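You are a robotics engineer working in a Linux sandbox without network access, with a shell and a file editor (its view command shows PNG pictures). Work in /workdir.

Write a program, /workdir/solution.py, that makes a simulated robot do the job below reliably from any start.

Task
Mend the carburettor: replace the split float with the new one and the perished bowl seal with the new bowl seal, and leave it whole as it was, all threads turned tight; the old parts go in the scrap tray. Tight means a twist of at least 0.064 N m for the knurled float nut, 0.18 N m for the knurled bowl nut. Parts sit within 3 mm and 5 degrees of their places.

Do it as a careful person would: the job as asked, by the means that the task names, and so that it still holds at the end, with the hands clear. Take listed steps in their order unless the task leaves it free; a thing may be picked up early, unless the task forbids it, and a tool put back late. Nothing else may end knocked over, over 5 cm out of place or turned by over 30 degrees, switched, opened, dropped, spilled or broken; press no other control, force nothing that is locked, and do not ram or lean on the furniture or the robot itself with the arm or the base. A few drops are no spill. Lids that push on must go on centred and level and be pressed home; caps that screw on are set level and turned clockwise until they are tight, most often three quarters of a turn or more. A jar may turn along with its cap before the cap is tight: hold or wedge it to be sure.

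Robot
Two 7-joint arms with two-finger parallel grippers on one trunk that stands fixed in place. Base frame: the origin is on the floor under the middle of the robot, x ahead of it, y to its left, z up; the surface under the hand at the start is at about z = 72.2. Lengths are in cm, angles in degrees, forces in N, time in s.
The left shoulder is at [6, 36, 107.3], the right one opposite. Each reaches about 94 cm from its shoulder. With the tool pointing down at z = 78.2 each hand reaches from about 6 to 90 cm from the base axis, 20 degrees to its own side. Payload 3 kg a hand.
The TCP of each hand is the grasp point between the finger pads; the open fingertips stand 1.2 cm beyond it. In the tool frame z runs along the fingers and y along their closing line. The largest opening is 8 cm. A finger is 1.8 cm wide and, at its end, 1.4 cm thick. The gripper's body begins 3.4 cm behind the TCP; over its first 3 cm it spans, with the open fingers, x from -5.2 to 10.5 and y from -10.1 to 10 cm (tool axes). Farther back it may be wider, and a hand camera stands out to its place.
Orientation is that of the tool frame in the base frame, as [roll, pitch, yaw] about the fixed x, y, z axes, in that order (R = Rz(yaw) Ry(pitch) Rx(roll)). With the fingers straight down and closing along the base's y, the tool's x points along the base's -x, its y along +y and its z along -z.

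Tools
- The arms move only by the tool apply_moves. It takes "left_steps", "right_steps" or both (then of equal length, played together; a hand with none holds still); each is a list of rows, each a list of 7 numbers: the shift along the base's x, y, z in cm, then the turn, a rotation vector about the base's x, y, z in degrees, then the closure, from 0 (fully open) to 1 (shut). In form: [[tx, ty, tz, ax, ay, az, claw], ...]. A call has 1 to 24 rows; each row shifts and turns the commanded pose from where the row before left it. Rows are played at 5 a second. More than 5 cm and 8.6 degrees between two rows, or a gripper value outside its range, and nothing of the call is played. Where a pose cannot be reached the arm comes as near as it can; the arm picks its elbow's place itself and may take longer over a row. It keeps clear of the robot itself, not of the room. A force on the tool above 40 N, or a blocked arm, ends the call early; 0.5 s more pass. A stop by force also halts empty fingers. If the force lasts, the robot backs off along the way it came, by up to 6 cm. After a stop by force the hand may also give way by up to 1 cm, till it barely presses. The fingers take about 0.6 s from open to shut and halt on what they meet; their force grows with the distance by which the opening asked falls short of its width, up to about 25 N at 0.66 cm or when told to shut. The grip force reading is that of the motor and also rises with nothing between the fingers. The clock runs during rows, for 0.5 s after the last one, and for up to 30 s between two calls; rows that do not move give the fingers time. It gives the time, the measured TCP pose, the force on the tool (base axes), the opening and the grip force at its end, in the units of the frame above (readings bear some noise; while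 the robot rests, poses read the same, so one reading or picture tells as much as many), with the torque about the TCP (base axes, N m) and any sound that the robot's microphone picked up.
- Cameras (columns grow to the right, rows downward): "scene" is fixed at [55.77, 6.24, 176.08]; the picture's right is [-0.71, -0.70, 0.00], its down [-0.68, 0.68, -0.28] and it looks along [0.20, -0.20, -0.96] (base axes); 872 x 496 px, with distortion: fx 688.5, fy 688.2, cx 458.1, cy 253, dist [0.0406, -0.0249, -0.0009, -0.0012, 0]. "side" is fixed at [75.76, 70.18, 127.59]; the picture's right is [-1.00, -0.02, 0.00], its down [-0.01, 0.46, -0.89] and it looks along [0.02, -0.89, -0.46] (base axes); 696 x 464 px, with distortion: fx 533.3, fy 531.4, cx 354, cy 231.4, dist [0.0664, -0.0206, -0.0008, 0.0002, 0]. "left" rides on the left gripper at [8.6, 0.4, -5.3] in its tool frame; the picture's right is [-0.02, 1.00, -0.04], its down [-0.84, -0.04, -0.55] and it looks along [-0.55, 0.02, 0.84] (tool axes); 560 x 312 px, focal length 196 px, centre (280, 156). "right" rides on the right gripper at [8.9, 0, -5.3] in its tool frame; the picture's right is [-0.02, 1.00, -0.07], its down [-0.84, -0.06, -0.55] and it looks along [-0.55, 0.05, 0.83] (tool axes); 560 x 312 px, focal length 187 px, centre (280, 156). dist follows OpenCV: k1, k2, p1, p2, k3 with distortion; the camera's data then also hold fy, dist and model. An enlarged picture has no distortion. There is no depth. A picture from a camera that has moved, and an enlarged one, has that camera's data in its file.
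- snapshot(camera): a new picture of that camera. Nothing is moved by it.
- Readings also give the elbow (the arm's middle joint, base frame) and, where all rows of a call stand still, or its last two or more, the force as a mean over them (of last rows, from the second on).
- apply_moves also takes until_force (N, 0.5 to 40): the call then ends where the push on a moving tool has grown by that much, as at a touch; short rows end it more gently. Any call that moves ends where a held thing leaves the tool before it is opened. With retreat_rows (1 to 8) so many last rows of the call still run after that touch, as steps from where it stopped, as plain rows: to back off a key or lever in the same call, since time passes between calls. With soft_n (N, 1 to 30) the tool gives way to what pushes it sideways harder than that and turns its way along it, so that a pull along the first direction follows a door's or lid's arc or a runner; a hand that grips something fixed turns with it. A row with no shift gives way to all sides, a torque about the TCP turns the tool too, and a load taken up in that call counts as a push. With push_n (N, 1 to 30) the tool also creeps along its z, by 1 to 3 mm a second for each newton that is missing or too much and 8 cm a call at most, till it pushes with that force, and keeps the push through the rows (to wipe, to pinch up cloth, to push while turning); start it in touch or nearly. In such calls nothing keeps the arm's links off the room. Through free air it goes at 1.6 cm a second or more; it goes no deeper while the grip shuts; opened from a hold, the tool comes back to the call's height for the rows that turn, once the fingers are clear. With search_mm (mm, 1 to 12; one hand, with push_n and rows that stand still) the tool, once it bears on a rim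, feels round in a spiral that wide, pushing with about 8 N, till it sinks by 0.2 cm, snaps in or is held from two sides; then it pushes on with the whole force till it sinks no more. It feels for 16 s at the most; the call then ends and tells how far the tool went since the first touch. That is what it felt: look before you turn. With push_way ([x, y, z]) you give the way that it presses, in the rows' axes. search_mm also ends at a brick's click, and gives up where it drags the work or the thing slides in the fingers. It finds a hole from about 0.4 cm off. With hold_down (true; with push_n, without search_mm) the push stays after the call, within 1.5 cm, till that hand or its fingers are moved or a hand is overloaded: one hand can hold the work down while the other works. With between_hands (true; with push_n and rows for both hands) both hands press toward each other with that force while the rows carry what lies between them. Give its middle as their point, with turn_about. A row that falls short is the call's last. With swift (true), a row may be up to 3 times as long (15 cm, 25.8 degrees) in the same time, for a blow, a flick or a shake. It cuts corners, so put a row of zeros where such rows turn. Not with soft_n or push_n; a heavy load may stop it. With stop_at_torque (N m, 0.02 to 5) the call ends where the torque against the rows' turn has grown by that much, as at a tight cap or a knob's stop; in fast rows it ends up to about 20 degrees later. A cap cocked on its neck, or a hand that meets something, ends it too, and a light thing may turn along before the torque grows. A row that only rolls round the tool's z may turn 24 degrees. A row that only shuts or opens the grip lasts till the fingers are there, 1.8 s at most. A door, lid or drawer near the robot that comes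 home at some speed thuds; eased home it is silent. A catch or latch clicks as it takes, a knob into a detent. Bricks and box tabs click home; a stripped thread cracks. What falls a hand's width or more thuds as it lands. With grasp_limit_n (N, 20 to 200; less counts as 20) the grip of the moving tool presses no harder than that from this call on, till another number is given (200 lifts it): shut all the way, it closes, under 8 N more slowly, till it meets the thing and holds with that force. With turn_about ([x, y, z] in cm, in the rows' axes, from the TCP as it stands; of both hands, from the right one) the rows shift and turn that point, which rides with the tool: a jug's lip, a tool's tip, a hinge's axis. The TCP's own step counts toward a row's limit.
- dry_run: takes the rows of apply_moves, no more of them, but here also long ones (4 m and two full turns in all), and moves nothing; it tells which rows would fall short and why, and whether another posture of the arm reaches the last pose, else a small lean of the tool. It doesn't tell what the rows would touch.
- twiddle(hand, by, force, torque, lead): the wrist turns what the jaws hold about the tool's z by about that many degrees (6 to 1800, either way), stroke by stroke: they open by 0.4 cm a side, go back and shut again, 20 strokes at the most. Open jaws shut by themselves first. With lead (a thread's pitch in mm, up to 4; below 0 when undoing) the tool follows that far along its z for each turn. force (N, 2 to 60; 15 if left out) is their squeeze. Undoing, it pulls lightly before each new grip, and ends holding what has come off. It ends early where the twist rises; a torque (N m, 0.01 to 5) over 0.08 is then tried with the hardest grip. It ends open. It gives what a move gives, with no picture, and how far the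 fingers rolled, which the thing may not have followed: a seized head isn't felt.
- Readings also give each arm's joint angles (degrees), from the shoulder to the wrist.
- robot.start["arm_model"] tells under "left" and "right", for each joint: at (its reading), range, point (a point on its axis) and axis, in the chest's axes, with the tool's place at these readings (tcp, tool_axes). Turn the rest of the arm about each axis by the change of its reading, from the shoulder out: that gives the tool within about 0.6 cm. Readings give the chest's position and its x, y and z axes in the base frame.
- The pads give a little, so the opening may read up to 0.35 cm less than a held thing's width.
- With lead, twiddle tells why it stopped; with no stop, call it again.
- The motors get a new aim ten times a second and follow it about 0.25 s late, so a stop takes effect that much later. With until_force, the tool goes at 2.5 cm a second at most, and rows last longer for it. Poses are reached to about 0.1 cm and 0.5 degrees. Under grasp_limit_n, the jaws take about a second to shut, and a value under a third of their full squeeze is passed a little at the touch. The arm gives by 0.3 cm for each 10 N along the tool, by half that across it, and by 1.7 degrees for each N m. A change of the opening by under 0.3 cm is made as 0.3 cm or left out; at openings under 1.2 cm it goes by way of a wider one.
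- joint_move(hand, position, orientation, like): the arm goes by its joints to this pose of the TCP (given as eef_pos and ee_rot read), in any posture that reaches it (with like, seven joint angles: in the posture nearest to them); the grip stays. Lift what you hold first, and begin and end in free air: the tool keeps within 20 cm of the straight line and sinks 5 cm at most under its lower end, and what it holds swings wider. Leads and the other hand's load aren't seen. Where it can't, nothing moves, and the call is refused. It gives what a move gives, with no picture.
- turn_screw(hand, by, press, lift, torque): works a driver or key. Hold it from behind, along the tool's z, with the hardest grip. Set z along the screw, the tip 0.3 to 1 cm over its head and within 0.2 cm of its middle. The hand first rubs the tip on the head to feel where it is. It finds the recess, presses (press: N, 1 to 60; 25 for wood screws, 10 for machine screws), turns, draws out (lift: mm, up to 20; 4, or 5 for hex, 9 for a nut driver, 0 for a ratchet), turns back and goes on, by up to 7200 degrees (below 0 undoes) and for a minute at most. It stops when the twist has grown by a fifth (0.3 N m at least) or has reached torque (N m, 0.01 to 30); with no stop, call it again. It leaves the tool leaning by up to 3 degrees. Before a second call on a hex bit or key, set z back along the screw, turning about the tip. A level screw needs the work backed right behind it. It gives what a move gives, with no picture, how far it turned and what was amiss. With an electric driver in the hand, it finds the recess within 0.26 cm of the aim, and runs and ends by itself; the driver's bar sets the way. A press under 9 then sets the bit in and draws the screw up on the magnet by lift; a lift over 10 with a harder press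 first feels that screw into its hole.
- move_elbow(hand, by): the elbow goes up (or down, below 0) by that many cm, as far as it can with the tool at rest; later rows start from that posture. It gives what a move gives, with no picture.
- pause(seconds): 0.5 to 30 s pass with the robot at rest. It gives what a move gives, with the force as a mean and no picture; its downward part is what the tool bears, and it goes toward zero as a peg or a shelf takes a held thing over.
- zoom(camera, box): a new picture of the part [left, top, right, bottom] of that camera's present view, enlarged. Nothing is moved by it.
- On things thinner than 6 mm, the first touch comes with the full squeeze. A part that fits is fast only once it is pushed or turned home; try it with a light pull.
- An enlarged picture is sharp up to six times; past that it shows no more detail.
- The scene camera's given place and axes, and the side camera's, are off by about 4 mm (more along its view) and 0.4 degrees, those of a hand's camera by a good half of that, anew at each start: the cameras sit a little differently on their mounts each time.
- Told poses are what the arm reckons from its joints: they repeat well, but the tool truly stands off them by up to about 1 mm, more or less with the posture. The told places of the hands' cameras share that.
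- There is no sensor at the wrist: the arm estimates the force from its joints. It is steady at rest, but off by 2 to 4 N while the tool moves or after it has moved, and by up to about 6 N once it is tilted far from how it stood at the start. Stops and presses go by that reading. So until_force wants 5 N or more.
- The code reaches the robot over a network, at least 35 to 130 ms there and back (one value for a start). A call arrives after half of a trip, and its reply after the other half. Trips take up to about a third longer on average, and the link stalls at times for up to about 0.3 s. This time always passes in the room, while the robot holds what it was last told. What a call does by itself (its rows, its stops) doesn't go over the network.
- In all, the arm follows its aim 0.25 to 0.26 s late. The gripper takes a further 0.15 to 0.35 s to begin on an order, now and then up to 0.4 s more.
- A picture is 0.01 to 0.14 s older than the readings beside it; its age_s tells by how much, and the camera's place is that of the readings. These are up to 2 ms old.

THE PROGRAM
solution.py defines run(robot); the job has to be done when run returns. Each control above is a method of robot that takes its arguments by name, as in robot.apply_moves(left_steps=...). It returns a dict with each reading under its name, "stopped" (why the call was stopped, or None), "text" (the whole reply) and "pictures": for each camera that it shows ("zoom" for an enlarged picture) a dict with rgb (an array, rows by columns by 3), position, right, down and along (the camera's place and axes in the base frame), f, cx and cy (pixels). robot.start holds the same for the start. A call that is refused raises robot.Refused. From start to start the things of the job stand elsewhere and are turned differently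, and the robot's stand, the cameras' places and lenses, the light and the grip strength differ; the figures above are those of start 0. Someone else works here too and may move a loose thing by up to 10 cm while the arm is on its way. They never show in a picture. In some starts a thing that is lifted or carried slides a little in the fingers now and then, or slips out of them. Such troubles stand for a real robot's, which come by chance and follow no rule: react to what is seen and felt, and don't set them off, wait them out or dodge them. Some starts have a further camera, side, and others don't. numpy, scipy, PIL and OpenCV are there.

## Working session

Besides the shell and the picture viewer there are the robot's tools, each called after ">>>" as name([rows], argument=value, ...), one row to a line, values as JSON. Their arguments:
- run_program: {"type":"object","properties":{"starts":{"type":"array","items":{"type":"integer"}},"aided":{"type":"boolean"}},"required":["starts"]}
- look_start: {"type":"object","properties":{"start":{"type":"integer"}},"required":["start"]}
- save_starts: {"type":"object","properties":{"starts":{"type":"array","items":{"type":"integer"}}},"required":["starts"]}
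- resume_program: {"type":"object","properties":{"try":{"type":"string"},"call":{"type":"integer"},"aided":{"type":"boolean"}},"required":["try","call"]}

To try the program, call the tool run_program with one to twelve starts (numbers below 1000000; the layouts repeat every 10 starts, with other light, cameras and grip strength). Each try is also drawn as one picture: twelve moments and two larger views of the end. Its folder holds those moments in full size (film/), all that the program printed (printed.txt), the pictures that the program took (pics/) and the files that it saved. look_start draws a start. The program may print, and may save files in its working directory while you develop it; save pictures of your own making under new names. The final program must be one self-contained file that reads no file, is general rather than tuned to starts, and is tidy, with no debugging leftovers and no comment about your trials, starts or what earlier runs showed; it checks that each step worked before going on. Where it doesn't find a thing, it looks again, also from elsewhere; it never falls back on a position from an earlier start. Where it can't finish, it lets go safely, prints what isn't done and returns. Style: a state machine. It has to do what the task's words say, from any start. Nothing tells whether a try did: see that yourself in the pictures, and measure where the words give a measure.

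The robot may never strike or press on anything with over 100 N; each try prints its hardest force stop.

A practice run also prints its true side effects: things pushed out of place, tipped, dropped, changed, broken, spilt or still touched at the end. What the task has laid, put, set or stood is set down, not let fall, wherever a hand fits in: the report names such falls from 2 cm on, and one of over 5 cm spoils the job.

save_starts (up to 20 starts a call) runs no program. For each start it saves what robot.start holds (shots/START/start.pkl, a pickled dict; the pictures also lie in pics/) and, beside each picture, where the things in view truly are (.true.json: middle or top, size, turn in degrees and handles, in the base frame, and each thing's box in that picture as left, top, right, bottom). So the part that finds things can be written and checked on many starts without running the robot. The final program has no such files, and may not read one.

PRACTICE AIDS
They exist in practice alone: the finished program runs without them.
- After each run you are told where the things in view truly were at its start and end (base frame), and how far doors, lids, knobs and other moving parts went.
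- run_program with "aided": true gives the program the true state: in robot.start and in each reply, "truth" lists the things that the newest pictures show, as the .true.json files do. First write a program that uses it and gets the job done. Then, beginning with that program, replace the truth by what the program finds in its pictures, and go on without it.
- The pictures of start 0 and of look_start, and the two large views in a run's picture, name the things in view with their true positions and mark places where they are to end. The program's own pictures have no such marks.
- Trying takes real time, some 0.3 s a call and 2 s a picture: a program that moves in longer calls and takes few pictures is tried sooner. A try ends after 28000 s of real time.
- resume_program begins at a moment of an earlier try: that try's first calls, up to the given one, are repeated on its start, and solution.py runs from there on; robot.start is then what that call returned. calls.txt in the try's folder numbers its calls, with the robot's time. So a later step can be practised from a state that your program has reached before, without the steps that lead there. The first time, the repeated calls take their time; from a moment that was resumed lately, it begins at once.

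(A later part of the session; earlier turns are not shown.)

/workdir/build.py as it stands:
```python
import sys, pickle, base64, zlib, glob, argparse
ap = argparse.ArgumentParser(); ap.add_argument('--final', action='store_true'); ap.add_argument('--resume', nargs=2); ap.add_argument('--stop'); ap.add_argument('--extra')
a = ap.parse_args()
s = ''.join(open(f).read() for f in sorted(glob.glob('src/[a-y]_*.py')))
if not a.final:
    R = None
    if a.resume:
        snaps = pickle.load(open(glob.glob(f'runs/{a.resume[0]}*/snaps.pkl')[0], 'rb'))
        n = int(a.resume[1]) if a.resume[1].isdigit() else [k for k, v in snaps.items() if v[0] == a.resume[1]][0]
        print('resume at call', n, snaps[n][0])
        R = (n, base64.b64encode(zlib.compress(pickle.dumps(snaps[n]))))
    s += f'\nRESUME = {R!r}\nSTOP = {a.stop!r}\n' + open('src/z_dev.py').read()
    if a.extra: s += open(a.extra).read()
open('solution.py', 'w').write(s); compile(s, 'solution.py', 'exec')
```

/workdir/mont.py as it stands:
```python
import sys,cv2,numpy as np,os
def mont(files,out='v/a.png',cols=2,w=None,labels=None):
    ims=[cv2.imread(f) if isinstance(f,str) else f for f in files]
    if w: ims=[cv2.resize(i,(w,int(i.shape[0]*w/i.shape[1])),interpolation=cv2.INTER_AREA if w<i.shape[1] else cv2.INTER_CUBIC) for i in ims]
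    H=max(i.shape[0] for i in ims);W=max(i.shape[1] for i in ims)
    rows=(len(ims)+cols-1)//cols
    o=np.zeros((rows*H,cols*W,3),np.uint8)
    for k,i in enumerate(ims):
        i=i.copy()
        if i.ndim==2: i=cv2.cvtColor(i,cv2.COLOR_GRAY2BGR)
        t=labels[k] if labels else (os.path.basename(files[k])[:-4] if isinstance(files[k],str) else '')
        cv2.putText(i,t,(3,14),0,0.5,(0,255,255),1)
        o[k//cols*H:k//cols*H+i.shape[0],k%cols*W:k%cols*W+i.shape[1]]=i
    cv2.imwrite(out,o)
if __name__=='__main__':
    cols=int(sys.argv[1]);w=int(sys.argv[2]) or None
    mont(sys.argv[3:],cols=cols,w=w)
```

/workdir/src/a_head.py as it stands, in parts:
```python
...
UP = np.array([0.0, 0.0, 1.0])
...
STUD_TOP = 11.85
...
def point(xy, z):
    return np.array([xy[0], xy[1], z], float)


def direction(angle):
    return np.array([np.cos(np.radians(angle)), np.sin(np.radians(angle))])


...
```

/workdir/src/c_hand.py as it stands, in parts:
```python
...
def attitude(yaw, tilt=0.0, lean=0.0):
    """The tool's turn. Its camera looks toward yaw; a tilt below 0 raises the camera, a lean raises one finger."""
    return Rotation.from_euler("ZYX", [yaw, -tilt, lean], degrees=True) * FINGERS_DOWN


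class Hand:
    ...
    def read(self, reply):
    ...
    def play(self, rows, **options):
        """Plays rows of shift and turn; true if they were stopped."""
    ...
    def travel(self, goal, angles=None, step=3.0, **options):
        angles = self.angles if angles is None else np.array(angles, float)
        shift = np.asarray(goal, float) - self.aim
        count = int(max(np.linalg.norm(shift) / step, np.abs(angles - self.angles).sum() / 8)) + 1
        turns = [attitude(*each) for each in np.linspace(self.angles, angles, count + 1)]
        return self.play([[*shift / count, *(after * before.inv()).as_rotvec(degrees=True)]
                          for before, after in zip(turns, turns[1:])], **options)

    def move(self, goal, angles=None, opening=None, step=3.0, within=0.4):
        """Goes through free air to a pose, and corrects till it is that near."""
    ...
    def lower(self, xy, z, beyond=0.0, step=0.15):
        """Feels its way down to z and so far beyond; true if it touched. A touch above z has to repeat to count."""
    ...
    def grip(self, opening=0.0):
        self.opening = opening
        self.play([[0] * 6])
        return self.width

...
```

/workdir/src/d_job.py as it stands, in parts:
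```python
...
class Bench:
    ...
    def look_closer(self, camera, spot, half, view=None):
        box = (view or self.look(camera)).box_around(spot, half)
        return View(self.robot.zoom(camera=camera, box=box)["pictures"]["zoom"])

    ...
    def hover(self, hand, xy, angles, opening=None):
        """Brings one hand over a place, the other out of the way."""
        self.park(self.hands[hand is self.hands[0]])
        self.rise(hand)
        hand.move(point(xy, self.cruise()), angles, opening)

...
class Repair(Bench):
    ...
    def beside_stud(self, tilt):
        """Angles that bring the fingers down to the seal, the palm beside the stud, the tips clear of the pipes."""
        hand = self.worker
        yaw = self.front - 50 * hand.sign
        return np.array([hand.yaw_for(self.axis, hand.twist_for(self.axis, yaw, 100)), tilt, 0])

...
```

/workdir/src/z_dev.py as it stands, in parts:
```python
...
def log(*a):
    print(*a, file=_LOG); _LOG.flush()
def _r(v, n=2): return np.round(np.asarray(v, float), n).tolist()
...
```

```bash
cd /workdir && cat > x1.py <<'E'

def before(job):
    self = job
    hand, seal = self.worker, self.old_seal
    angles = self.beside_stud(-33)
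    tcp = point(self.axis, self.table + seal.seat + seal.height / 2) - attitude(*angles).apply([0.55, 0, -0.6])
    self.hover(hand, tcp, angles, 2 * seal.radius + 0.8)
    hand.move(tcp + 7 * UP)
    hand.lower(tcp, tcp[2], step=0.4)
    hand.grip()
    self.look_closer(hand.side, hand.pos, 4.5)
    u = point(direction(angles[0]), 0)
    hand.move(tcp + 3.6 * UP, step=0.4)
    for d in (1.0, 1.2, 1.35, 1.5, 1.6, 1.7, 1.8, 1.9):
        try:
            hand.travel(tcp + 3.6 * UP + d * u, step=0.3)
        except Trouble: pass
        self.robot.pause(seconds=1)
        hand.grip()
        if hand.width < 5.2:
            self.look_closer(hand.side, hand.pos, 4.5)
    raise SystemExit
E
python3 build.py --resume 030_start1 "take off the perished seal" --extra x1.py; head -3 runs/030_start1/calls.txt
```

```text
resume at call 216 take off the perished seal
1 2.8 s apply_moves
2 4.9 s apply_moves
3 5.0 s snapshot
```

>>> resume_program(try="030_start1", call=216, aided=true)

```text
start 1: the program ran to its end; ended at 450 s after 34 calls; force stops 0; side effects: carb old seal is still touched; picture: runs/031_start1/film.png
truly, at the start (base frame, cm): new bowl seal middle [79.2, -23.8, 71.6], turned -63.0 degrees; new float middle [70.2, -28.8, 72.2], turned -82.0 degrees; float bowl middle [74.6, -3.4, 80.2], turned -95.0 degrees; knurled bowl nut middle [74.6, -3.4, 83.5], turned -95.0 degrees; perished bowl seal middle [74.6, -3.4, 78.0], turned -95.0 degrees; carb scrap top [84.7, 21.8, 71.8], turned -111.0 degrees; scrap tray middle [84.7, 21.8, 72.5], turned -111.0 degrees; leaflet middle [100.5, -18.2, 84.2], turned -84.0 degrees
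truly, at the end (base frame, cm): new bowl seal middle [79.2, -23.8, 71.6], turned -63.0 degrees; new float middle [70.2, -28.8, 72.2], turned -82.0 degrees; float bowl middle [66.6, -43.4, 73.5], turned -127.0 degrees; fibre washer middle [78.5, -34.5, 71.6], turned -118.0 degrees; knurled float nut middle [64.0, 10.5, 71.9], turned 158.0 degrees; knurled bowl nut middle [66.7, -19.1, 72.2], turned -152.0 degrees; split float middle [82.5, 19.1, 72.6], turned 86.0 degrees; perished bowl seal middle [73.5, -1.8, 81.7], turned -96.0 degrees; carb scrap top [84.8, 21.8, 71.8], turned -111.0 degrees; scrap tray middle [84.8, 21.8, 72.5], turned -111.0 degrees; leaflet middle [100.5, -18.2, 84.2], turned -84.0 degrees
real 450
```

```bash
cd /workdir && cat > lg.sh <<'E'
#!/bin/bash
# usage: lg.sh run [from [to [width]]]
awk -v a=${2:-0} -v b=${3:-99999} '$1+0>0{n=$1+0} n>=a && n<=b' runs/$1/log.txt | grep -v "^      best" | sed -e 's/; the commanded pose[^[]*//' -e 's/stopped in row \([0-9]*\) ([a-z]* hand): /r\1 /' -e "s/'until_force'/uf/" -e 's/, /,/g' -e 's/perished bowl seal/OS/' -e 's/new bowl seal/NS/' -e 's/knurled //' | cut -c1-${4:-230}
E
chmod +x lg.sh; ./lg.sh 031_start1 222; ls runs/031_start1/pics/*.png
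```

```text
222 418.7 feel<lower<before R n18 d[0.03,0.03,-7.01] o6.3 {uf: 5.0} p [74.47,-3.41,77.21] a [123.8,-33.2,-0.2] F [-2.1,1.4,0.7] w 6.36 g 0.0  
223 420.8 grip<before R n1 d[0.0,0.0,0.0] o0.0  p [74.48,-3.4,77.24] a [123.8,-33.2,-0.2] F [-2.1,1.3,0.7] w 5.37 g 37.7   [OS [74.5,-3.5,78.0] t0 y-96.0]
224 snapshot look<look_closer<before {'camera': 'right'} 
225 zoom look_closer<before<<module> {'camera': 'right','box': [113,145,413,312]} 
226 423.8 move<before R n10 d[0.04,0.05,3.63] o0.0  p [74.45,-3.31,80.83] a [123.8,-33.2,-0.2] F [-1.3,1.6,-0.2] w 5.37 g 38.3   [OS [74.5,-3.4,81.6] t0 y-96.0]
227 425.1 before R n4 d[-0.52,0.82,0.02] o0.0  p [73.96,-2.5,80.79] a [123.8,-33.2,-0.2] F [-1.8,1.8,0.3] w 5.37 g 37.8   [OS [74.0,-2.6,81.6] t0 y-96.0]
228 pause before<<module><_run_code {'seconds': 1} 
229 427.5 grip<before R n1 d[0.0,0.0,0.0] o0.0  p [73.95,-2.5,80.79] a [123.8,-33.2,-0.2] F [-1.8,1.9,0.3] w 5.37 g 38.4  
230 428.3 before R n1 d[-0.1,0.16,0.06] o0.0  p [73.8,-2.3,80.91] a [123.8,-33.2,-0.2] F [-1.9,1.6,0.0] w 5.37 g 38.2   [OS [73.9,-2.4,81.7] t0 y-96.0]
231 pause before<<module><_run_code {'seconds': 1} 
232 430.7 grip<before R n1 d[0.0,0.0,0.0] o0.0  p [73.81,-2.33,80.89] a [123.8,-33.2,-0.2] F [-2.0,1.6,0.1] w 5.37 g 37.6  
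233 431.5 before R n1 d[-0.05,0.11,-0.02] o0.0  p [73.76,-2.19,80.88] a [123.8,-33.2,-0.2] F [-2.0,1.0,0.3] w 5.37 g 38.3   [OS [73.8,-2.3,81.7] t0 y-96.0]
234 pause before<<module><_run_code {'seconds': 1} 
235 433.9 grip<before R n1 d[0.0,0.0,0.0] o0.0  p [73.77,-2.2,80.89] a [123.8,-33.2,-0.2] F [-2.0,1.1,0.3] w 5.37 g 37.6  
236 434.7 before R n1 d[-0.08,0.11,-0.02] o0.0  p [73.69,-2.06,80.75] a [123.8,-33.2,-0.1] F [-2.1,1.2,0.5] w 5.37 g 38.2   [OS [73.7,-2.1,81.6] t0 y-96.0]
237 pause before<<module><_run_code {'seconds': 1}  [OS [73.8,-2.1,81.6] t0 y-96.0]
238 437.0 grip<before R n1 d[0.0,0.0,0.0] o0.0  p [73.71,-2.07,80.77] a [123.8,-33.2,-0.2] F [-1.9,1.3,0.5] w 5.37 g 37.7  
239 437.8 before R n1 d[-0.07,0.06,0.08] o0.0  p [73.62,-2.01,80.91] a [123.8,-33.2,-0.2] F [-1.2,0.9,0.4] w 5.37 g 37.9   [OS [73.7,-2.1,81.7] t0 y-96.0]
240 pause before<<module><_run_code {'seconds': 1} 
241 440.2 grip<before R n1 d[0.0,0.0,0.0] o0.0  p [73.62,-2.02,80.88] a [123.8,-33.2,-0.2] F [-1.3,1.0,0.4] w 5.37 g 37.7  
242 441.0 before R n1 d[-0.05,0.09,-0.02] o0.0  p [73.57,-1.88,80.88] a [123.8,-33.2,-0.2] F [-1.0,1.1,0.2] w 5.37 g 37.2   [OS [73.6,-2.0,81.7] t0 y-96.0]
243 pause before<<module><_run_code {'seconds': 1}  [OS [73.7,-2.0,81.7] t0 y-96.0]
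244 443.4 grip<before R n1 d[0.0,0.0,0.0] o0.0  p [73.61,-1.97,80.89] a [123.8,-33.2,-0.2] F [-1.1,0.9,0.1] w 5.37 g 38.1  
245 444.2 before R n1 d[-0.07,0.09,-0.02] o0.0  p [73.5,-1.85,80.87] a [123.8,-33.2,-0.2] F [-0.2,1.1,0.2] w 5.37 g 37.3   [OS [73.5,-1.9,81.7] t0 y-96.0]
246 pause before<<module><_run_code {'seconds': 1} 
247 446.5 grip<before R n1 d[0.0,0.0,0.0] o0.0  p [73.51,-1.85,80.88] a [123.8,-33.2,-0.2] F [-0.2,1.0,0.2] w 5.31 g 34.5  
248 447.4 before R n1 d[-0.05,0.09,-0.01] o0.0  p [73.52,-1.75,80.89] a [123.8,-33.2,-0.2] F [0.0,0.9,-0.2] w 5.28 g 34.9   [OS [73.5,-1.8,81.7] t0 y-96.0]
249 pause before<<module><_run_code {'seconds': 1} 
250 449.8 grip<before R n1 d[0.0,0.0,0.0] o0.0  p [73.52,-1.76,80.86] a [123.8,-33.2,-0.2] F [-0.4,0.6,-0.3] w 5.28 g 34.5  
runs/031_start1/pics/265_right.png
runs/031_start1/pics/266_zoom.png
```

```bash
cd /workdir && cat > x1.py <<'E'

def before(job):
    self = job
    hand, seal = self.worker, self.old_seal
    angles = self.beside_stud(-33)
    tcp = point(self.axis, self.table + seal.seat + seal.height / 2) - attitude(*angles).apply([0.55, 0, -0.6])
    self.hover(hand, tcp, angles, 2 * seal.radius + 0.8)
    hand.move(tcp + 7 * UP)
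    hand.lower(tcp, tcp[2], step=0.4)
    hand.grip()
    u = point(direction(angles[0]), 0)
    hand.move(tcp + 3.6 * UP, step=0.4)
    hand.move(tcp + 3.6 * UP + 1.7 * u, step=0.4)
    for d in np.arange(4.0, 8.6, 0.2):
        try:
            hand.travel(tcp + d * UP + 1.7 * u, step=0.3)
        except Trouble: pass
        if hand.width < 5.2:
            for _ in range(3):
                r = self.robot.pause(seconds=0.5); log('      ', r['time_s'], r['right_width'], r['right_gripper_force'])
        if hand.width < 2: break
    raise SystemExit
E
python3 build.py --resume 030_start1 "take off the perished seal" --extra x1.py
```

```text
resume at call 216 take off the perished seal
```

>>> resume_program(try="030_start1", call=216, aided=true)

```text
start 1: the program ran to its end; ended at 483 s after 65 calls; force stops 0; side effects: carb old seal is still touched; picture: runs/032_start1/film.png
truly, at the start (base frame, cm): new bowl seal middle [79.2, -23.8, 71.6], turned -63.0 degrees; new float middle [70.2, -28.8, 72.2], turned -82.0 degrees; float bowl middle [74.6, -3.4, 80.2], turned -95.0 degrees; knurled bowl nut middle [74.6, -3.4, 83.5], turned -95.0 degrees; perished bowl seal middle [74.6, -3.4, 78.0], turned -95.0 degrees; carb scrap top [84.7, 21.8, 71.8], turned -111.0 degrees; scrap tray middle [84.7, 21.8, 72.5], turned -111.0 degrees; leaflet middle [100.5, -18.2, 84.2], turned -84.0 degrees
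truly, at the end (base frame, cm): new bowl seal middle [79.2, -23.8, 71.6], turned -63.0 degrees; new float middle [70.2, -28.8, 72.2], turned -82.0 degrees; float bowl middle [66.6, -43.4, 73.5], turned -127.0 degrees; fibre washer middle [78.5, -34.5, 71.6], turned -118.0 degrees; knurled float nut middle [64.0, 10.5, 71.9], turned 158.0 degrees; knurled bowl nut middle [66.7, -19.1, 72.2], turned -152.0 degrees; split float middle [82.5, 19.1, 72.6], turned 86.0 degrees; perished bowl seal middle [73.5, -1.8, 85.1], turned -102.0 degrees; carb scrap top [84.8, 21.8, 71.8], turned -111.0 degrees; scrap tray middle [84.8, 21.8, 72.5], turned -111.0 degrees; leaflet middle [100.5, -18.2, 84.2], turned -84.0 degrees
real 116
```

```bash
cd /workdir && ./lg.sh 032_start1 225 | sed -e 's/ a \[[^]]*\]//' -e 's/ d\[[^]]*\]//' -e 's/before<<module><_run_code//'
```

```text
225 425.0 move<before R n5 o0.0  p [73.5,-1.91,80.8] F [-1.4,1.6,0.3] w 5.37 g 37.8   [OS [73.6,-2.0,81.6] t0 y-95.0]
226 426.0 before R n2 o0.0  p [73.51,-1.91,81.25] F [-1.3,1.7,-0.9] w 5.37 g 37.3   [OS [73.6,-2.0,82.1] t0 y-95.0]
227 426.8 before R n1 o0.0  p [73.59,-1.93,81.48] F [-1.1,1.5,-1.2] w 5.37 g 38.4   [OS [73.7,-2.0,82.3] t0 y-95.0]
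228 427.5 before R n1 o0.0  p [73.61,-1.91,81.66] F [-0.6,1.5,-1.4] w 5.37 g 38.2   [OS [73.7,-2.0,82.5] t0 y-95.0]
229 428.3 before R n1 o0.0  p [73.54,-1.94,81.88] F [-1.4,1.6,-1.3] w 5.37 g 37.5   [OS [73.6,-2.0,82.7] t0 y-95.0]
230 429.1 before R n1 o0.0  p [73.58,-1.96,82.07] F [-1.9,0.8,-1.6] w 5.37 g 37.9   [OS [73.6,-2.0,82.9] t0 y-95.0]
231 429.9 before R n1 o0.0  p [73.54,-1.93,82.31] F [-1.9,0.8,-1.0] w 5.37 g 38.1   [OS [73.6,-2.0,83.1] t0 y-95.0]
232 430.7 before R n1 o0.0  p [73.57,-1.9,82.42] F [-2.0,0.6,-0.2] w 5.37 g 38.0   [OS [73.6,-2.0,83.2] t0 y-95.0]
233 431.5 before R n1 o0.0  p [73.61,-1.9,82.67] F [-1.4,0.5,-0.4] w 5.37 g 37.6   [OS [73.7,-2.0,83.5] t0 y-95.0]
234 433.1 before R n1 o0.0  p [73.57,-1.91,82.87] F [-1.1,1.0,-0.2] w 5.37 g 38.3   [OS [73.6,-2.0,83.7] t1 y-96.0]
235 434.4 before R n1 o0.0  p [73.59,-1.91,83.06] F [-0.4,1.3,0.9] w 5.28 g 38.2   [OS [73.6,-2.0,83.6] t1 y-98.0]
236 436.2 before R n1 o0.0  p [73.55,-1.92,83.22] F [-0.4,0.5,0.3] w 5.34 g 38.3   [OS [73.6,-2.0,83.6] t2 y-99.0]
237 437.8 before R n1 o0.0  p [73.54,-1.93,83.46] F [-1.1,0.4,0.1] w 5.31 g 38.1  
238 439.3 before R n1 o0.0  p [73.52,-1.93,83.66] F [-1.8,0.5,0.3] w 4.53 g 39.2   [OS [73.6,-2.0,83.6] t4 y-100.0]
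239 pause  {'seconds': 0.5}  [OS [73.5,-1.9,83.4] t9 y-101.0]
       440.3 3.42 41.6
240 pause  {'seconds': 0.5}  [OS [73.4,-1.8,83.1] t17 y-102.0]
       441.4 2.4 37.3
241 pause  {'seconds': 0.5} 
       442.5 2.4 36.9
242 443.3 before R n1 o0.0  p [73.63,-1.99,83.85] F [-2.4,0.7,0.8] w 2.4 g 37.2   [OS [73.5,-1.9,83.3] t17 y-102.0]
243 pause  {'seconds': 0.5} 
       444.4 2.4 36.6
244 pause  {'seconds': 0.5} 
       445.5 2.4 37.4
245 pause  {'seconds': 0.5} 
       446.6 2.4 36.6
246 447.4 before R n1 o0.0  p [73.56,-1.91,84.13] F [-1.7,0.7,0.5] w 2.4 g 37.3   [OS [73.5,-1.8,83.6] t17 y-102.0]
247 pause  {'seconds': 0.5} 
       448.4 2.4 37.5
248 pause  {'seconds': 0.5} 
       449.5 2.4 36.8
249 pause  {'seconds': 0.5} 
       450.6 2.37 37.1
250 451.4 before R n1 o0.0  p [73.57,-1.93,84.23] F [-2.2,1.1,0.8] w 2.37 g 36.9   [OS [73.5,-1.8,83.7] t17 y-102.0]
251 pause  {'seconds': 0.5} 
       452.5 2.37 36.9
252 pause  {'seconds': 0.5} 
       453.6 2.37 36.9
253 pause  {'seconds': 0.5} 
       454.7 2.37 36.6
254 455.5 before R n1 o0.0  p [73.57,-1.93,84.47] F [-2.5,0.9,0.7] w 2.37 g 37.0   [OS [73.5,-1.8,83.9] t17 y-102.0]
255 pause  {'seconds': 0.5}  [OS [73.5,-1.8,84.0] t17 y-102.0]
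       456.6 2.37 37.8
256 pause  {'seconds': 0.5} 
       457.6 2.37 37.0
257 pause  {'seconds': 0.5} 
       458.7 2.37 37.0
258 459.5 before R n1 o0.0  p [73.57,-1.91,84.7] F [-1.9,0.9,0.6] w 2.37 g 37.3   [OS [73.5,-1.8,84.2] t17 y-102.0]
259 pause  {'seconds': 0.5} 
       460.6 2.37 37.3
260 pause  {'seconds': 0.5} 
       461.7 2.37 37.5
261 pause  {'seconds': 0.5} 
       462.8 2.37 37.2
262 463.6 before R n1 o0.0  p [73.58,-1.91,84.91] F [-1.9,1.1,0.1] w 2.37 g 36.6   [OS [73.5,-1.8,84.4] t17 y-102.0]
263 pause  {'seconds': 0.5} 
       464.7 2.37 37.5
264 pause  {'seconds': 0.5} 
       465.8 2.37 37.1
265 pause  {'seconds': 0.5} 
       466.8 2.37 36.6
266 467.6 before R n1 o0.0  p [73.55,-1.91,85.03] F [-2.0,0.7,-0.1] w 2.37 g 37.4   [OS [73.5,-1.8,84.5] t17 y-102.0]
267 pause  {'seconds': 0.5} 
       468.7 2.37 37.4
268 pause  {'seconds': 0.5} 
       469.8 2.37 37.0
269 pause  {'seconds': 0.5} 
       470.9 2.37 37.1
270 471.7 before R n1 o0.0  p [73.57,-1.92,85.25] F [-2.4,0.9,-0.1] w 2.37 g 37.1   [OS [73.5,-1.8,84.7] t17 y-102.0]
271 pause  {'seconds': 0.5} 
       472.8 2.37 37.1
272 pause  {'seconds': 0.5} 
       473.9 2.37 36.9
273 pause  {'seconds': 0.5} 
       475.0 2.37 36.9
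274 475.7 before R n1 o0.0  p [73.58,-1.91,85.44] F [-2.1,0.8,-0.2] w 2.37 g 37.0   [OS [73.5,-1.8,85.0] t17 y-102.0]
275 pause  {'seconds': 0.5}  [OS [73.5,-1.8,84.9] t17 y-102.0]
       476.8 2.37 37.2
276 pause  {'seconds': 0.5} 
       477.9 2.37 37.4
277 pause  {'seconds': 0.5} 
       479.0 2.37 37.2
278 479.8 before R n1 o0.0  p [73.57,-1.91,85.66] F [-1.8,0.6,-0.4] w 2.37 g 37.3   [OS [73.5,-1.8,85.1] t17 y-102.0]
279 pause  {'seconds': 0.5} 
       480.9 2.37 37.2
280 pause  {'seconds': 0.5} 
       482.0 2.37 36.7
281 pause  {'seconds': 0.5} 
       483.1 2.37 37.2
```

```bash
cd /workdir && python3 mont.py 2 700 runs/031_start1/pics/266_zoom.png runs/015_start0/pics/133_zoom.png runs/015_start0/pics/144_zoom.png runs/015_start0/pics/143_zoom.png runs/016_start0/pics/135_zoom.png runs/016_start0/pics/136_zoom.png
```

```text
(no output)
```

View /workdir/v/a.png

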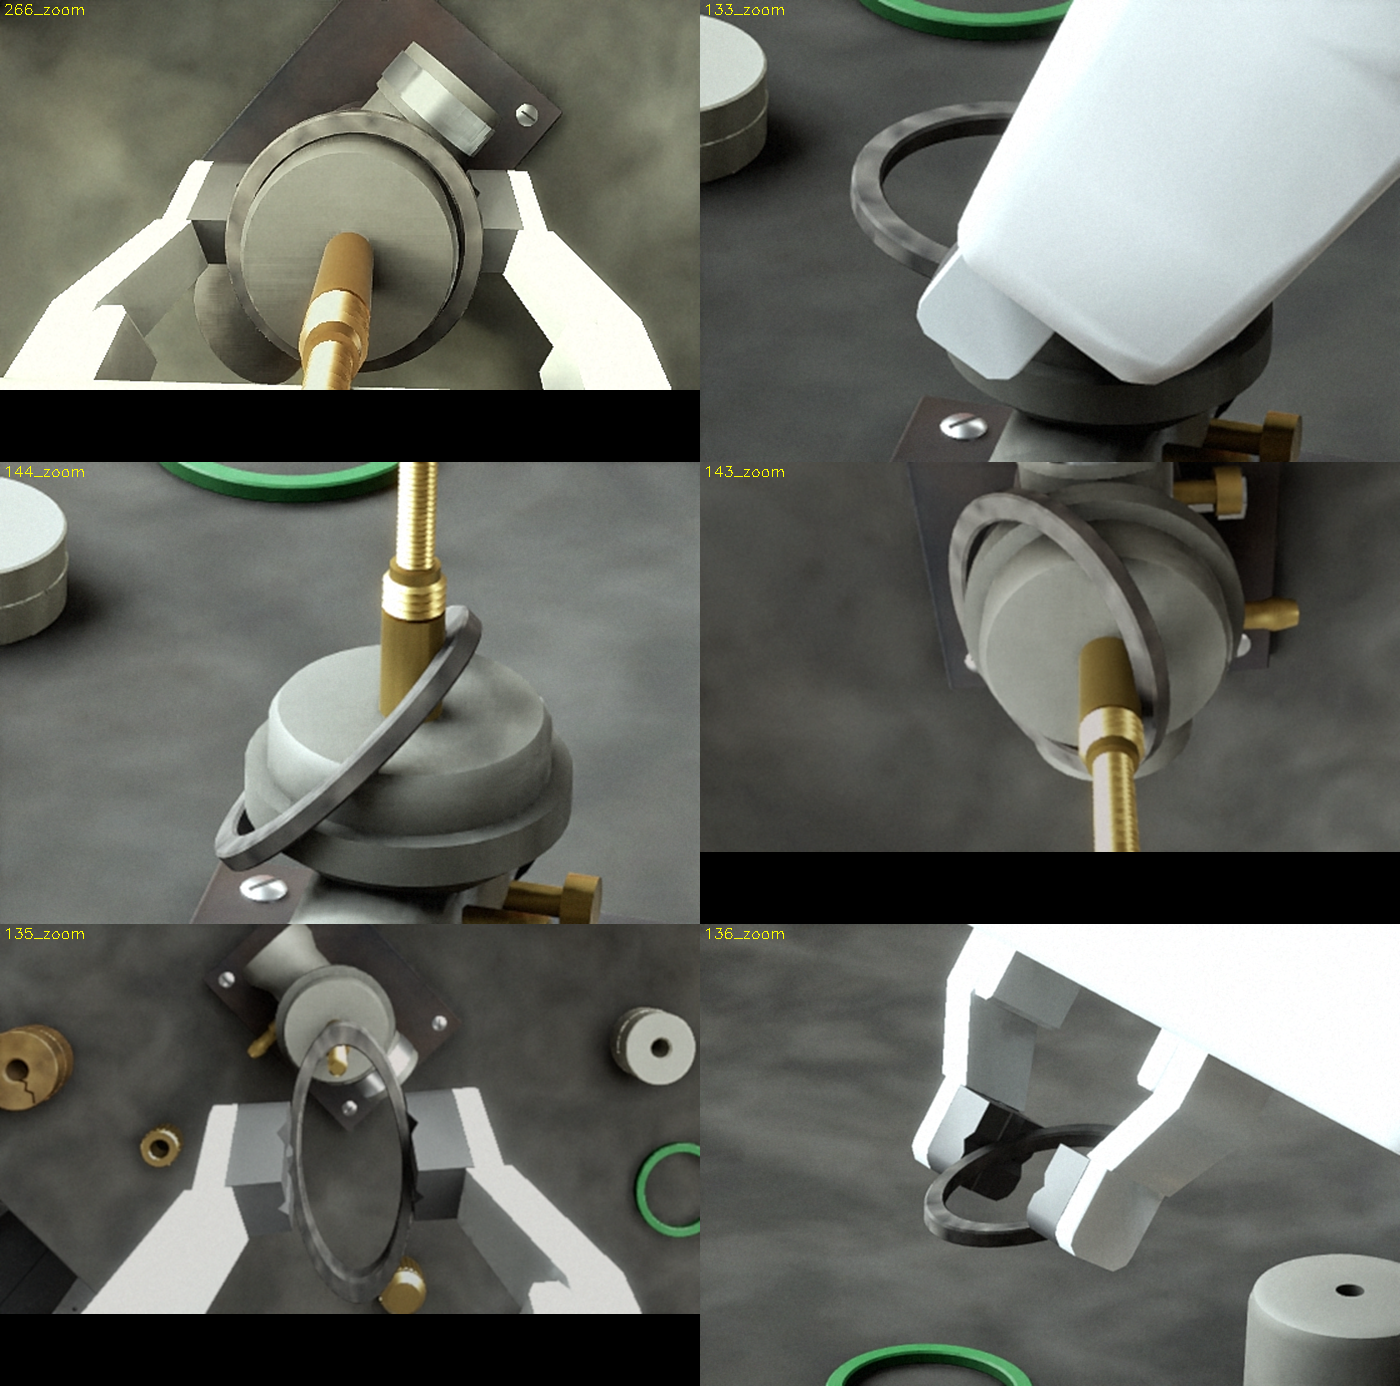

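```bash
cd /workdir && cat > x1.py <<'E'

def before(job):
    self = job
    hand, seal = self.worker, self.old_seal
    mid = point(self.axis, self.table + 5)
    for off in (0, 90):
        p = self.axis + 9 * direction(self.front + off)
        ang = (self.front + off - 180, 30, 0)
        self.hover(hand, p, ang, 8)
        hand.move(point(p, self.table + 7.5))
        self.look_closer(hand.side, mid, 5)
    for off in (0, 180):
        yaw = self.front - 180 + off
        self.hover(hand, self.axis + 8.6 * direction(yaw) * (1 if off else 0.3), (yaw, 0, 0))
        self.look_closer(hand.side, mid, 6)
    raise SystemExit
E
python3 build.py --resume 030_start1 "take off the perished seal" --extra x1.py
```

```text
resume at call 216 take off the perished seal
```

>>> resume_program(try="030_start1", call=216, aided=true)

```text
start 1: the program ran to its end; ended at 434 s after 19 calls; force stops 0; side effects: none; picture: runs/033_start1/film.png
truly, at the start (base frame, cm): new bowl seal middle [79.2, -23.8, 71.6], turned -63.0 degrees; new float middle [70.2, -28.8, 72.2], turned -82.0 degrees; float bowl middle [74.6, -3.4, 80.2], turned -95.0 degrees; knurled bowl nut middle [74.6, -3.4, 83.5], turned -95.0 degrees; perished bowl seal middle [74.6, -3.4, 78.0], turned -95.0 degrees; carb scrap top [84.7, 21.8, 71.8], turned -111.0 degrees; scrap tray middle [84.7, 21.8, 72.5], turned -111.0 degrees; leaflet middle [100.5, -18.2, 84.2], turned -84.0 degrees
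truly, at the end (base frame, cm): new bowl seal middle [79.2, -23.8, 71.6], turned -63.0 degrees; new float middle [70.2, -28.8, 72.2], turned -82.0 degrees; float bowl middle [66.6, -43.4, 73.5], turned -127.0 degrees; fibre washer middle [78.5, -34.5, 71.6], turned -118.0 degrees; knurled float nut middle [64.0, 10.5, 71.9], turned 158.0 degrees; knurled bowl nut middle [66.7, -19.1, 72.2], turned -152.0 degrees; split float middle [82.5, 19.1, 72.6], turned 86.0 degrees; perished bowl seal middle [74.6, -3.4, 78.0], turned -95.0 degrees; carb scrap top [84.8, 21.8, 71.8], turned -111.0 degrees; scrap tray middle [84.8, 21.8, 72.5], turned -111.0 degrees; leaflet middle [100.5, -18.2, 84.2], turned -84.0 degrees
real 24
```

```bash
cd /workdir && python3 mont.py 2 800 runs/033_start1/pics/*zoom.png
```

```text
(no output)
```

View /workdir/v/a.png

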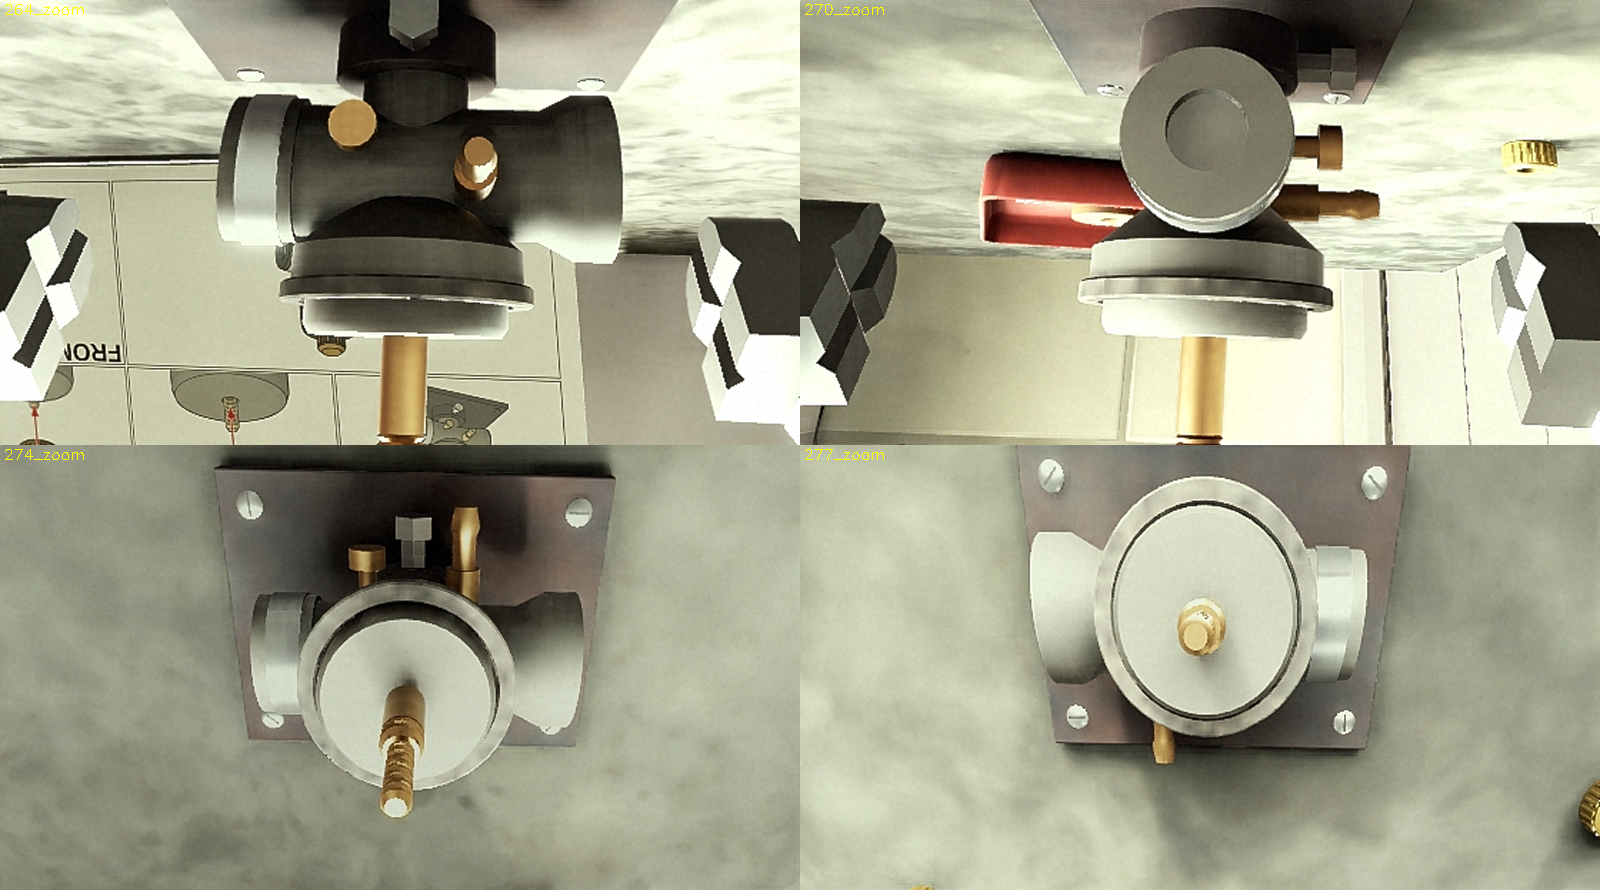

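```bash
cd /workdir && cat > x1.py <<'E'

def rel(job, name='perished bowl seal'):
    h = job.worker; c, t, y = job.robot.T[name]
    log('      REL', _r(h.rot.inv().apply(np.array(c) - h.pos)), 'tilt', t, 'w', h.width)
def before(job):
    self = job
    hand, seal = self.worker, self.old_seal
    angles = self.beside_stud(-33)
    g = np.array([0, 0, -0.6])
    ring = point(self.axis, self.table + seal.seat + seal.height / 2)
    tcp = ring - attitude(*angles).apply(g)
    self.hover(hand, tcp, angles, 2 * seal.radius + 0.8)
    hand.move(tcp + 7 * UP)
    hand.lower(tcp, tcp[2], step=0.4)
    hand.grip(); rel(job)
    u = point(direction(angles[0]), 0)
    ring = point(self.axis, self.table + STUD_TOP * self.size - 1.0)
    hand.move(ring - attitude(*angles).apply(g), step=0.4); rel(job)
    angles[1] = 27
    hand.travel(ring - attitude(*angles).apply(g), angles, until_force=8); rel(job)
    self.look_closer(hand.side, hand.pos, 4.5)
    try: hand.play([[*(3*UP + 1.0*u), 0, 0, 0]])
    except Trouble: pass
    rel(job)
    for _ in range(6):
        r = self.robot.snapshot(camera='right'); hand.read(r); log('   ', r['time_s'], r['right_gripper_force']); rel(job)
    self.look_closer(hand.side, hand.pos, 4.5)
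    raise SystemExit
E
python3 build.py --resume 030_start1 "take off the perished seal" --extra x1.py
```

```text
resume at call 216 take off the perished seal
```

>>> resume_program(try="030_start1", call=216, aided=true)

```text
start 1: the program ran to its end; ended at 428 s after 13 calls; force stops 0; side effects: carb old seal is still touched; picture: runs/034_start1/film.png
truly, at the start (base frame, cm): new bowl seal middle [79.2, -23.8, 71.6], turned -63.0 degrees; new float middle [70.2, -28.8, 72.2], turned -82.0 degrees; float bowl middle [74.6, -3.4, 80.2], turned -95.0 degrees; knurled bowl nut middle [74.6, -3.4, 83.5], turned -95.0 degrees; perished bowl seal middle [74.6, -3.4, 78.0], turned -95.0 degrees; carb scrap top [84.7, 21.8, 71.8], turned -111.0 degrees; scrap tray middle [84.7, 21.8, 72.5], turned -111.0 degrees; leaflet middle [100.5, -18.2, 84.2], turned -84.0 degrees
truly, at the end (base frame, cm): new bowl seal middle [79.2, -23.8, 71.6], turned -63.0 degrees; new float middle [70.2, -28.8, 72.2], turned -82.0 degrees; float bowl middle [66.6, -43.4, 73.5], turned -127.0 degrees; fibre washer middle [78.5, -34.5, 71.6], turned -118.0 degrees; knurled float nut middle [64.0, 10.5, 71.9], turned 158.0 degrees; knurled bowl nut middle [66.7, -19.1, 72.2], turned -152.0 degrees; split float middle [82.5, 19.1, 72.6], turned 86.0 degrees; perished bowl seal middle [74.1, -2.6, 85.0], turned -111.0 degrees; carb scrap top [84.8, 21.8, 71.8], turned -111.0 degrees; scrap tray middle [84.8, 21.8, 72.5], turned -111.0 degrees; leaflet middle [100.5, -18.2, 84.2], turned -84.0 degrees
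tion.py", line 968, in run
    step()
    ~~~~^^
  File "solution.py", line 1046, in step
    if skip[0] and 'before' in globals(): before(job)
                                          ~~~~~~^^^^^
  File "solution.py", line 1090, in before
    r = self.robot.snapshot(camera='right'); hand.read(r); log('   ', r['time_s'], r['right_gripper_force']); rel(job)
                                             ~~~~~~~~~^^^
  File "solution.py", line 257, in read
    self.pos = np.array(reply[self.side + "_eef_pos"], float)
                        ~~~~~^^^^^^^^^^^^^^^^^^^^^^^^
KeyError: 'right_eef_pos'

real 25
```

```bash
cd /workdir && ./lg.sh 034_start1 222 | sed  -e 's/before<<module><_run_code//'
```

```text
222 419.2 feel<lower<before R n18 d[0.02,0.01,-6.94] o6.3 {uf: 5.0} p [74.7,-3.66,77.67] a [123.9,-33.2,-0.1] F [-2.7,2.1,0.7] w 6.36 g 0.0 r18 TOUCH
223 421.3 grip<before R n1 d[0.0,0.0,0.0] o0.0  p [74.74,-3.74,77.74] a [124.1,-33.2,0.1] F [-1.9,2.4,0.6] w 5.4 g 37.8   [OS [74.6,-3.5,78.1] t0 y-96.0]
      REL [-0.03,-0.02,-0.45] tilt 0 w 5.4
224 424.3 move<before R n12 d[0.06,-0.02,4.5] o0.0  p [74.84,-3.76,82.2] a [124.1,-33.2,0.0] F [-0.9,2.7,-0.9] w 5.4 g 37.8   [OS [74.7,-3.5,82.5] t0 y-96.0]
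      REL [-0.08,-0.03,-0.41] tilt 0 w 5.4
225 426.5 before R n8 d[-0.36,0.52,-0.03] o0.0 {uf: 8} p [74.5,-3.23,82.33] a [124.1,27.3,0.1] F [-2.0,0.6,-0.9] w 5.4 g 37.5   [OS [74.6,-3.3,82.8] t61 y-115.0]
      REL [-0.11,-0.04,-0.47] tilt 61 w 5.4
226 snapshot look<look_closer<before {'camera': 'right'}  [OS [74.6,-3.4,82.7] t61 y-115.0]
227 zoom look_closer<before<<module> {'camera': 'right','box': [114,146,411,312]} 
228 428.3 before<<module> R n1 d[-0.56,0.83,3.0] o0.0  p [73.94,-2.44,85.24] a [124.0,27.1,0.1] F [-1.4,0.7,-1.1] w 5.25 g 37.8   [OS [74.1,-2.6,85.0] t53 y-111.0]
      REL [0.31,-0.04,0.11] tilt 53 w 5.25
229 snapshot  {'camera': 'right'} 
Traceback (most recent call last):
  File "solution.py",line 1060,in run
    try: _run(p)
         ~~~~^^^
  File "solution.py",line 968,in run
    step()
    ~~~~^^
  File "solution.py",line 1046,in step
    if skip[0] and 'before' in globals(): before(job)
                                          ~~~~~~^^^^^
  File "solution.py",line 1090,in before
    r = self.robot.snapshot(camera='right'); hand.read(r); log('   ',r['time_s'],r['right_gripper_force']); rel(job)
                                             ~~~~~~~~~^^^
  File "solution.py",line 257,in read
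    self.pos = np.array(reply[self.side + "_eef_pos"],float)
                        ~~~~~^^^^^^^^^^^^^^^^^^^^^^^^
KeyError: 'right_eef_pos'
```

```bash
cd /workdir && python3 - <<'E'
s=open('x1.py').read()
s=s.replace("3*UP + 1.0*u","3*UP - 1.5*u").replace("""        r = self.robot.snapshot(camera='right'); hand.read(r); log('   ', r['time_s'], r['right_gripper_force']); rel(job)""","""        r = self.robot.pause(seconds=0.5); hand.read(r); log('   ', r['time_s'], r['right_gripper_force']); rel(job)""").replace("range(6)","range(3)")
open('x1.py','w').write(s)
E
python3 build.py --resume 030_start1 "take off the perished seal" --extra x1.py
```

```text
resume at call 216 take off the perished seal
```

>>> resume_program(try="030_start1", call=216, aided=true)

```text
start 1: the program ran to its end; ended at 436 s after 20 calls; force stops 0; side effects: carb old seal is still touched; picture: runs/035_start1/film.png
truly, at the start (base frame, cm): new bowl seal middle [79.2, -23.8, 71.6], turned -63.0 degrees; new float middle [70.2, -28.8, 72.2], turned -82.0 degrees; float bowl middle [74.6, -3.4, 80.2], turned -95.0 degrees; knurled bowl nut middle [74.6, -3.4, 83.5], turned -95.0 degrees; perished bowl seal middle [74.6, -3.4, 78.0], turned -95.0 degrees; carb scrap top [84.7, 21.8, 71.8], turned -111.0 degrees; scrap tray middle [84.7, 21.8, 72.5], turned -111.0 degrees; leaflet middle [100.5, -18.2, 84.2], turned -84.0 degrees
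truly, at the end (base frame, cm): new bowl seal middle [79.2, -23.8, 71.6], turned -63.0 degrees; new float middle [70.2, -28.8, 72.2], turned -82.0 degrees; float bowl middle [66.6, -43.4, 73.5], turned -127.0 degrees; fibre washer middle [78.5, -34.5, 71.6], turned -118.0 degrees; knurled float nut middle [64.0, 10.5, 71.9], turned 158.0 degrees; knurled bowl nut middle [66.7, -19.1, 72.2], turned -152.0 degrees; split float middle [82.5, 19.1, 72.6], turned 86.0 degrees; perished bowl seal middle [75.4, -4.5, 83.9], turned -119.0 degrees; carb scrap top [84.8, 21.8, 71.8], turned -111.0 degrees; leaflet middle [100.5, -18.2, 84.2], turned -84.0 degrees; scrap tray middle [84.8, 21.8, 72.5], turned -111.0 degrees
real 34
```

```bash
cd /workdir && ./lg.sh 035_start1 225 | sed  -e 's/before<<module><_run_code//';  python3 mont.py 2 600 runs/035_start1/pics/*zoom.png
```

```text
225 423.4 feel<lower<before R n2 d[0.01,-0.01,-0.18] o6.3 {uf: 5.0} p [74.78,-3.69,77.74] a [124.1,-33.0,-0.0] F [-2.1,2.3,0.4] w 6.36 g 0.0 r2 TOUCH
226 425.4 grip<before R n1 d[0.0,0.0,0.0] o0.0  p [74.76,-3.72,77.75] a [124.1,-33.2,0.0] F [-0.6,4.7,0.1] w 5.4 g 37.9   [OS [74.6,-3.5,78.0] t0 y-95.0]
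      REL [-0.09,0.01,-0.36] tilt 0 w 5.4
227 428.4 move<before R n12 d[0.01,-0.01,4.46] o0.0  p [74.82,-3.77,82.12] a [124.1,-33.1,0.0] F [-1.7,1.7,-1.1] w 5.4 g 37.9   [OS [74.7,-3.5,82.4] t0 y-95.0]
      REL [-0.09,-0.05,-0.39] tilt 0 w 5.4
228 430.6 before R n8 d[-0.35,0.52,0.01] o0.0 {uf: 8} p [74.48,-3.19,82.18] a [124.2,27.2,0.0] F [-1.7,0.5,-0.5] w 5.4 g 38.3   [OS [74.5,-3.3,82.6] t60 y-115.0]
      REL [-0.1,0.05,-0.42] tilt 60 w 5.4
229 snapshot look<look_closer<before {'camera': 'right'}  [OS [74.6,-3.3,82.5] t60 y-115.0]
230 zoom look_closer<before<<module> {'camera': 'right','box': [114,146,412,312]}  [OS [74.6,-3.3,82.6] t60 y-115.0]
231 432.3 before<<module> R n1 d[0.84,-1.24,3.0] o0.0  p [75.34,-4.5,85.16] a [124.1,27.1,-0.2] F [-2.4,1.4,-0.6] w 2.58 g 4.8   [OS [75.4,-4.6,84.0] t61 y-116.0]
      REL [0.63,0.01,0.98] tilt 61 w 2.58
232 pause  {'seconds': 0.5}  [OS [75.4,-4.6,83.9] t61 y-119.0]
    433.4 38.1
      REL [0.73,-0.01,1.07] tilt 61 w 2.37
233 pause  {'seconds': 0.5} 
    434.5 37.8
      REL [0.73,-0.01,1.07] tilt 61 w 2.37
234 pause  {'seconds': 0.5} 
    435.6 37.8
      REL [0.73,-0.01,1.07] tilt 61 w 2.37
235 snapshot look<look_closer<before {'camera': 'right'} 
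236 zoom look_closer<before<<module> {'camera': 'right','box': [114,145,412,312]}  [OS [75.4,-4.5,83.9] t61 y-119.0]
```

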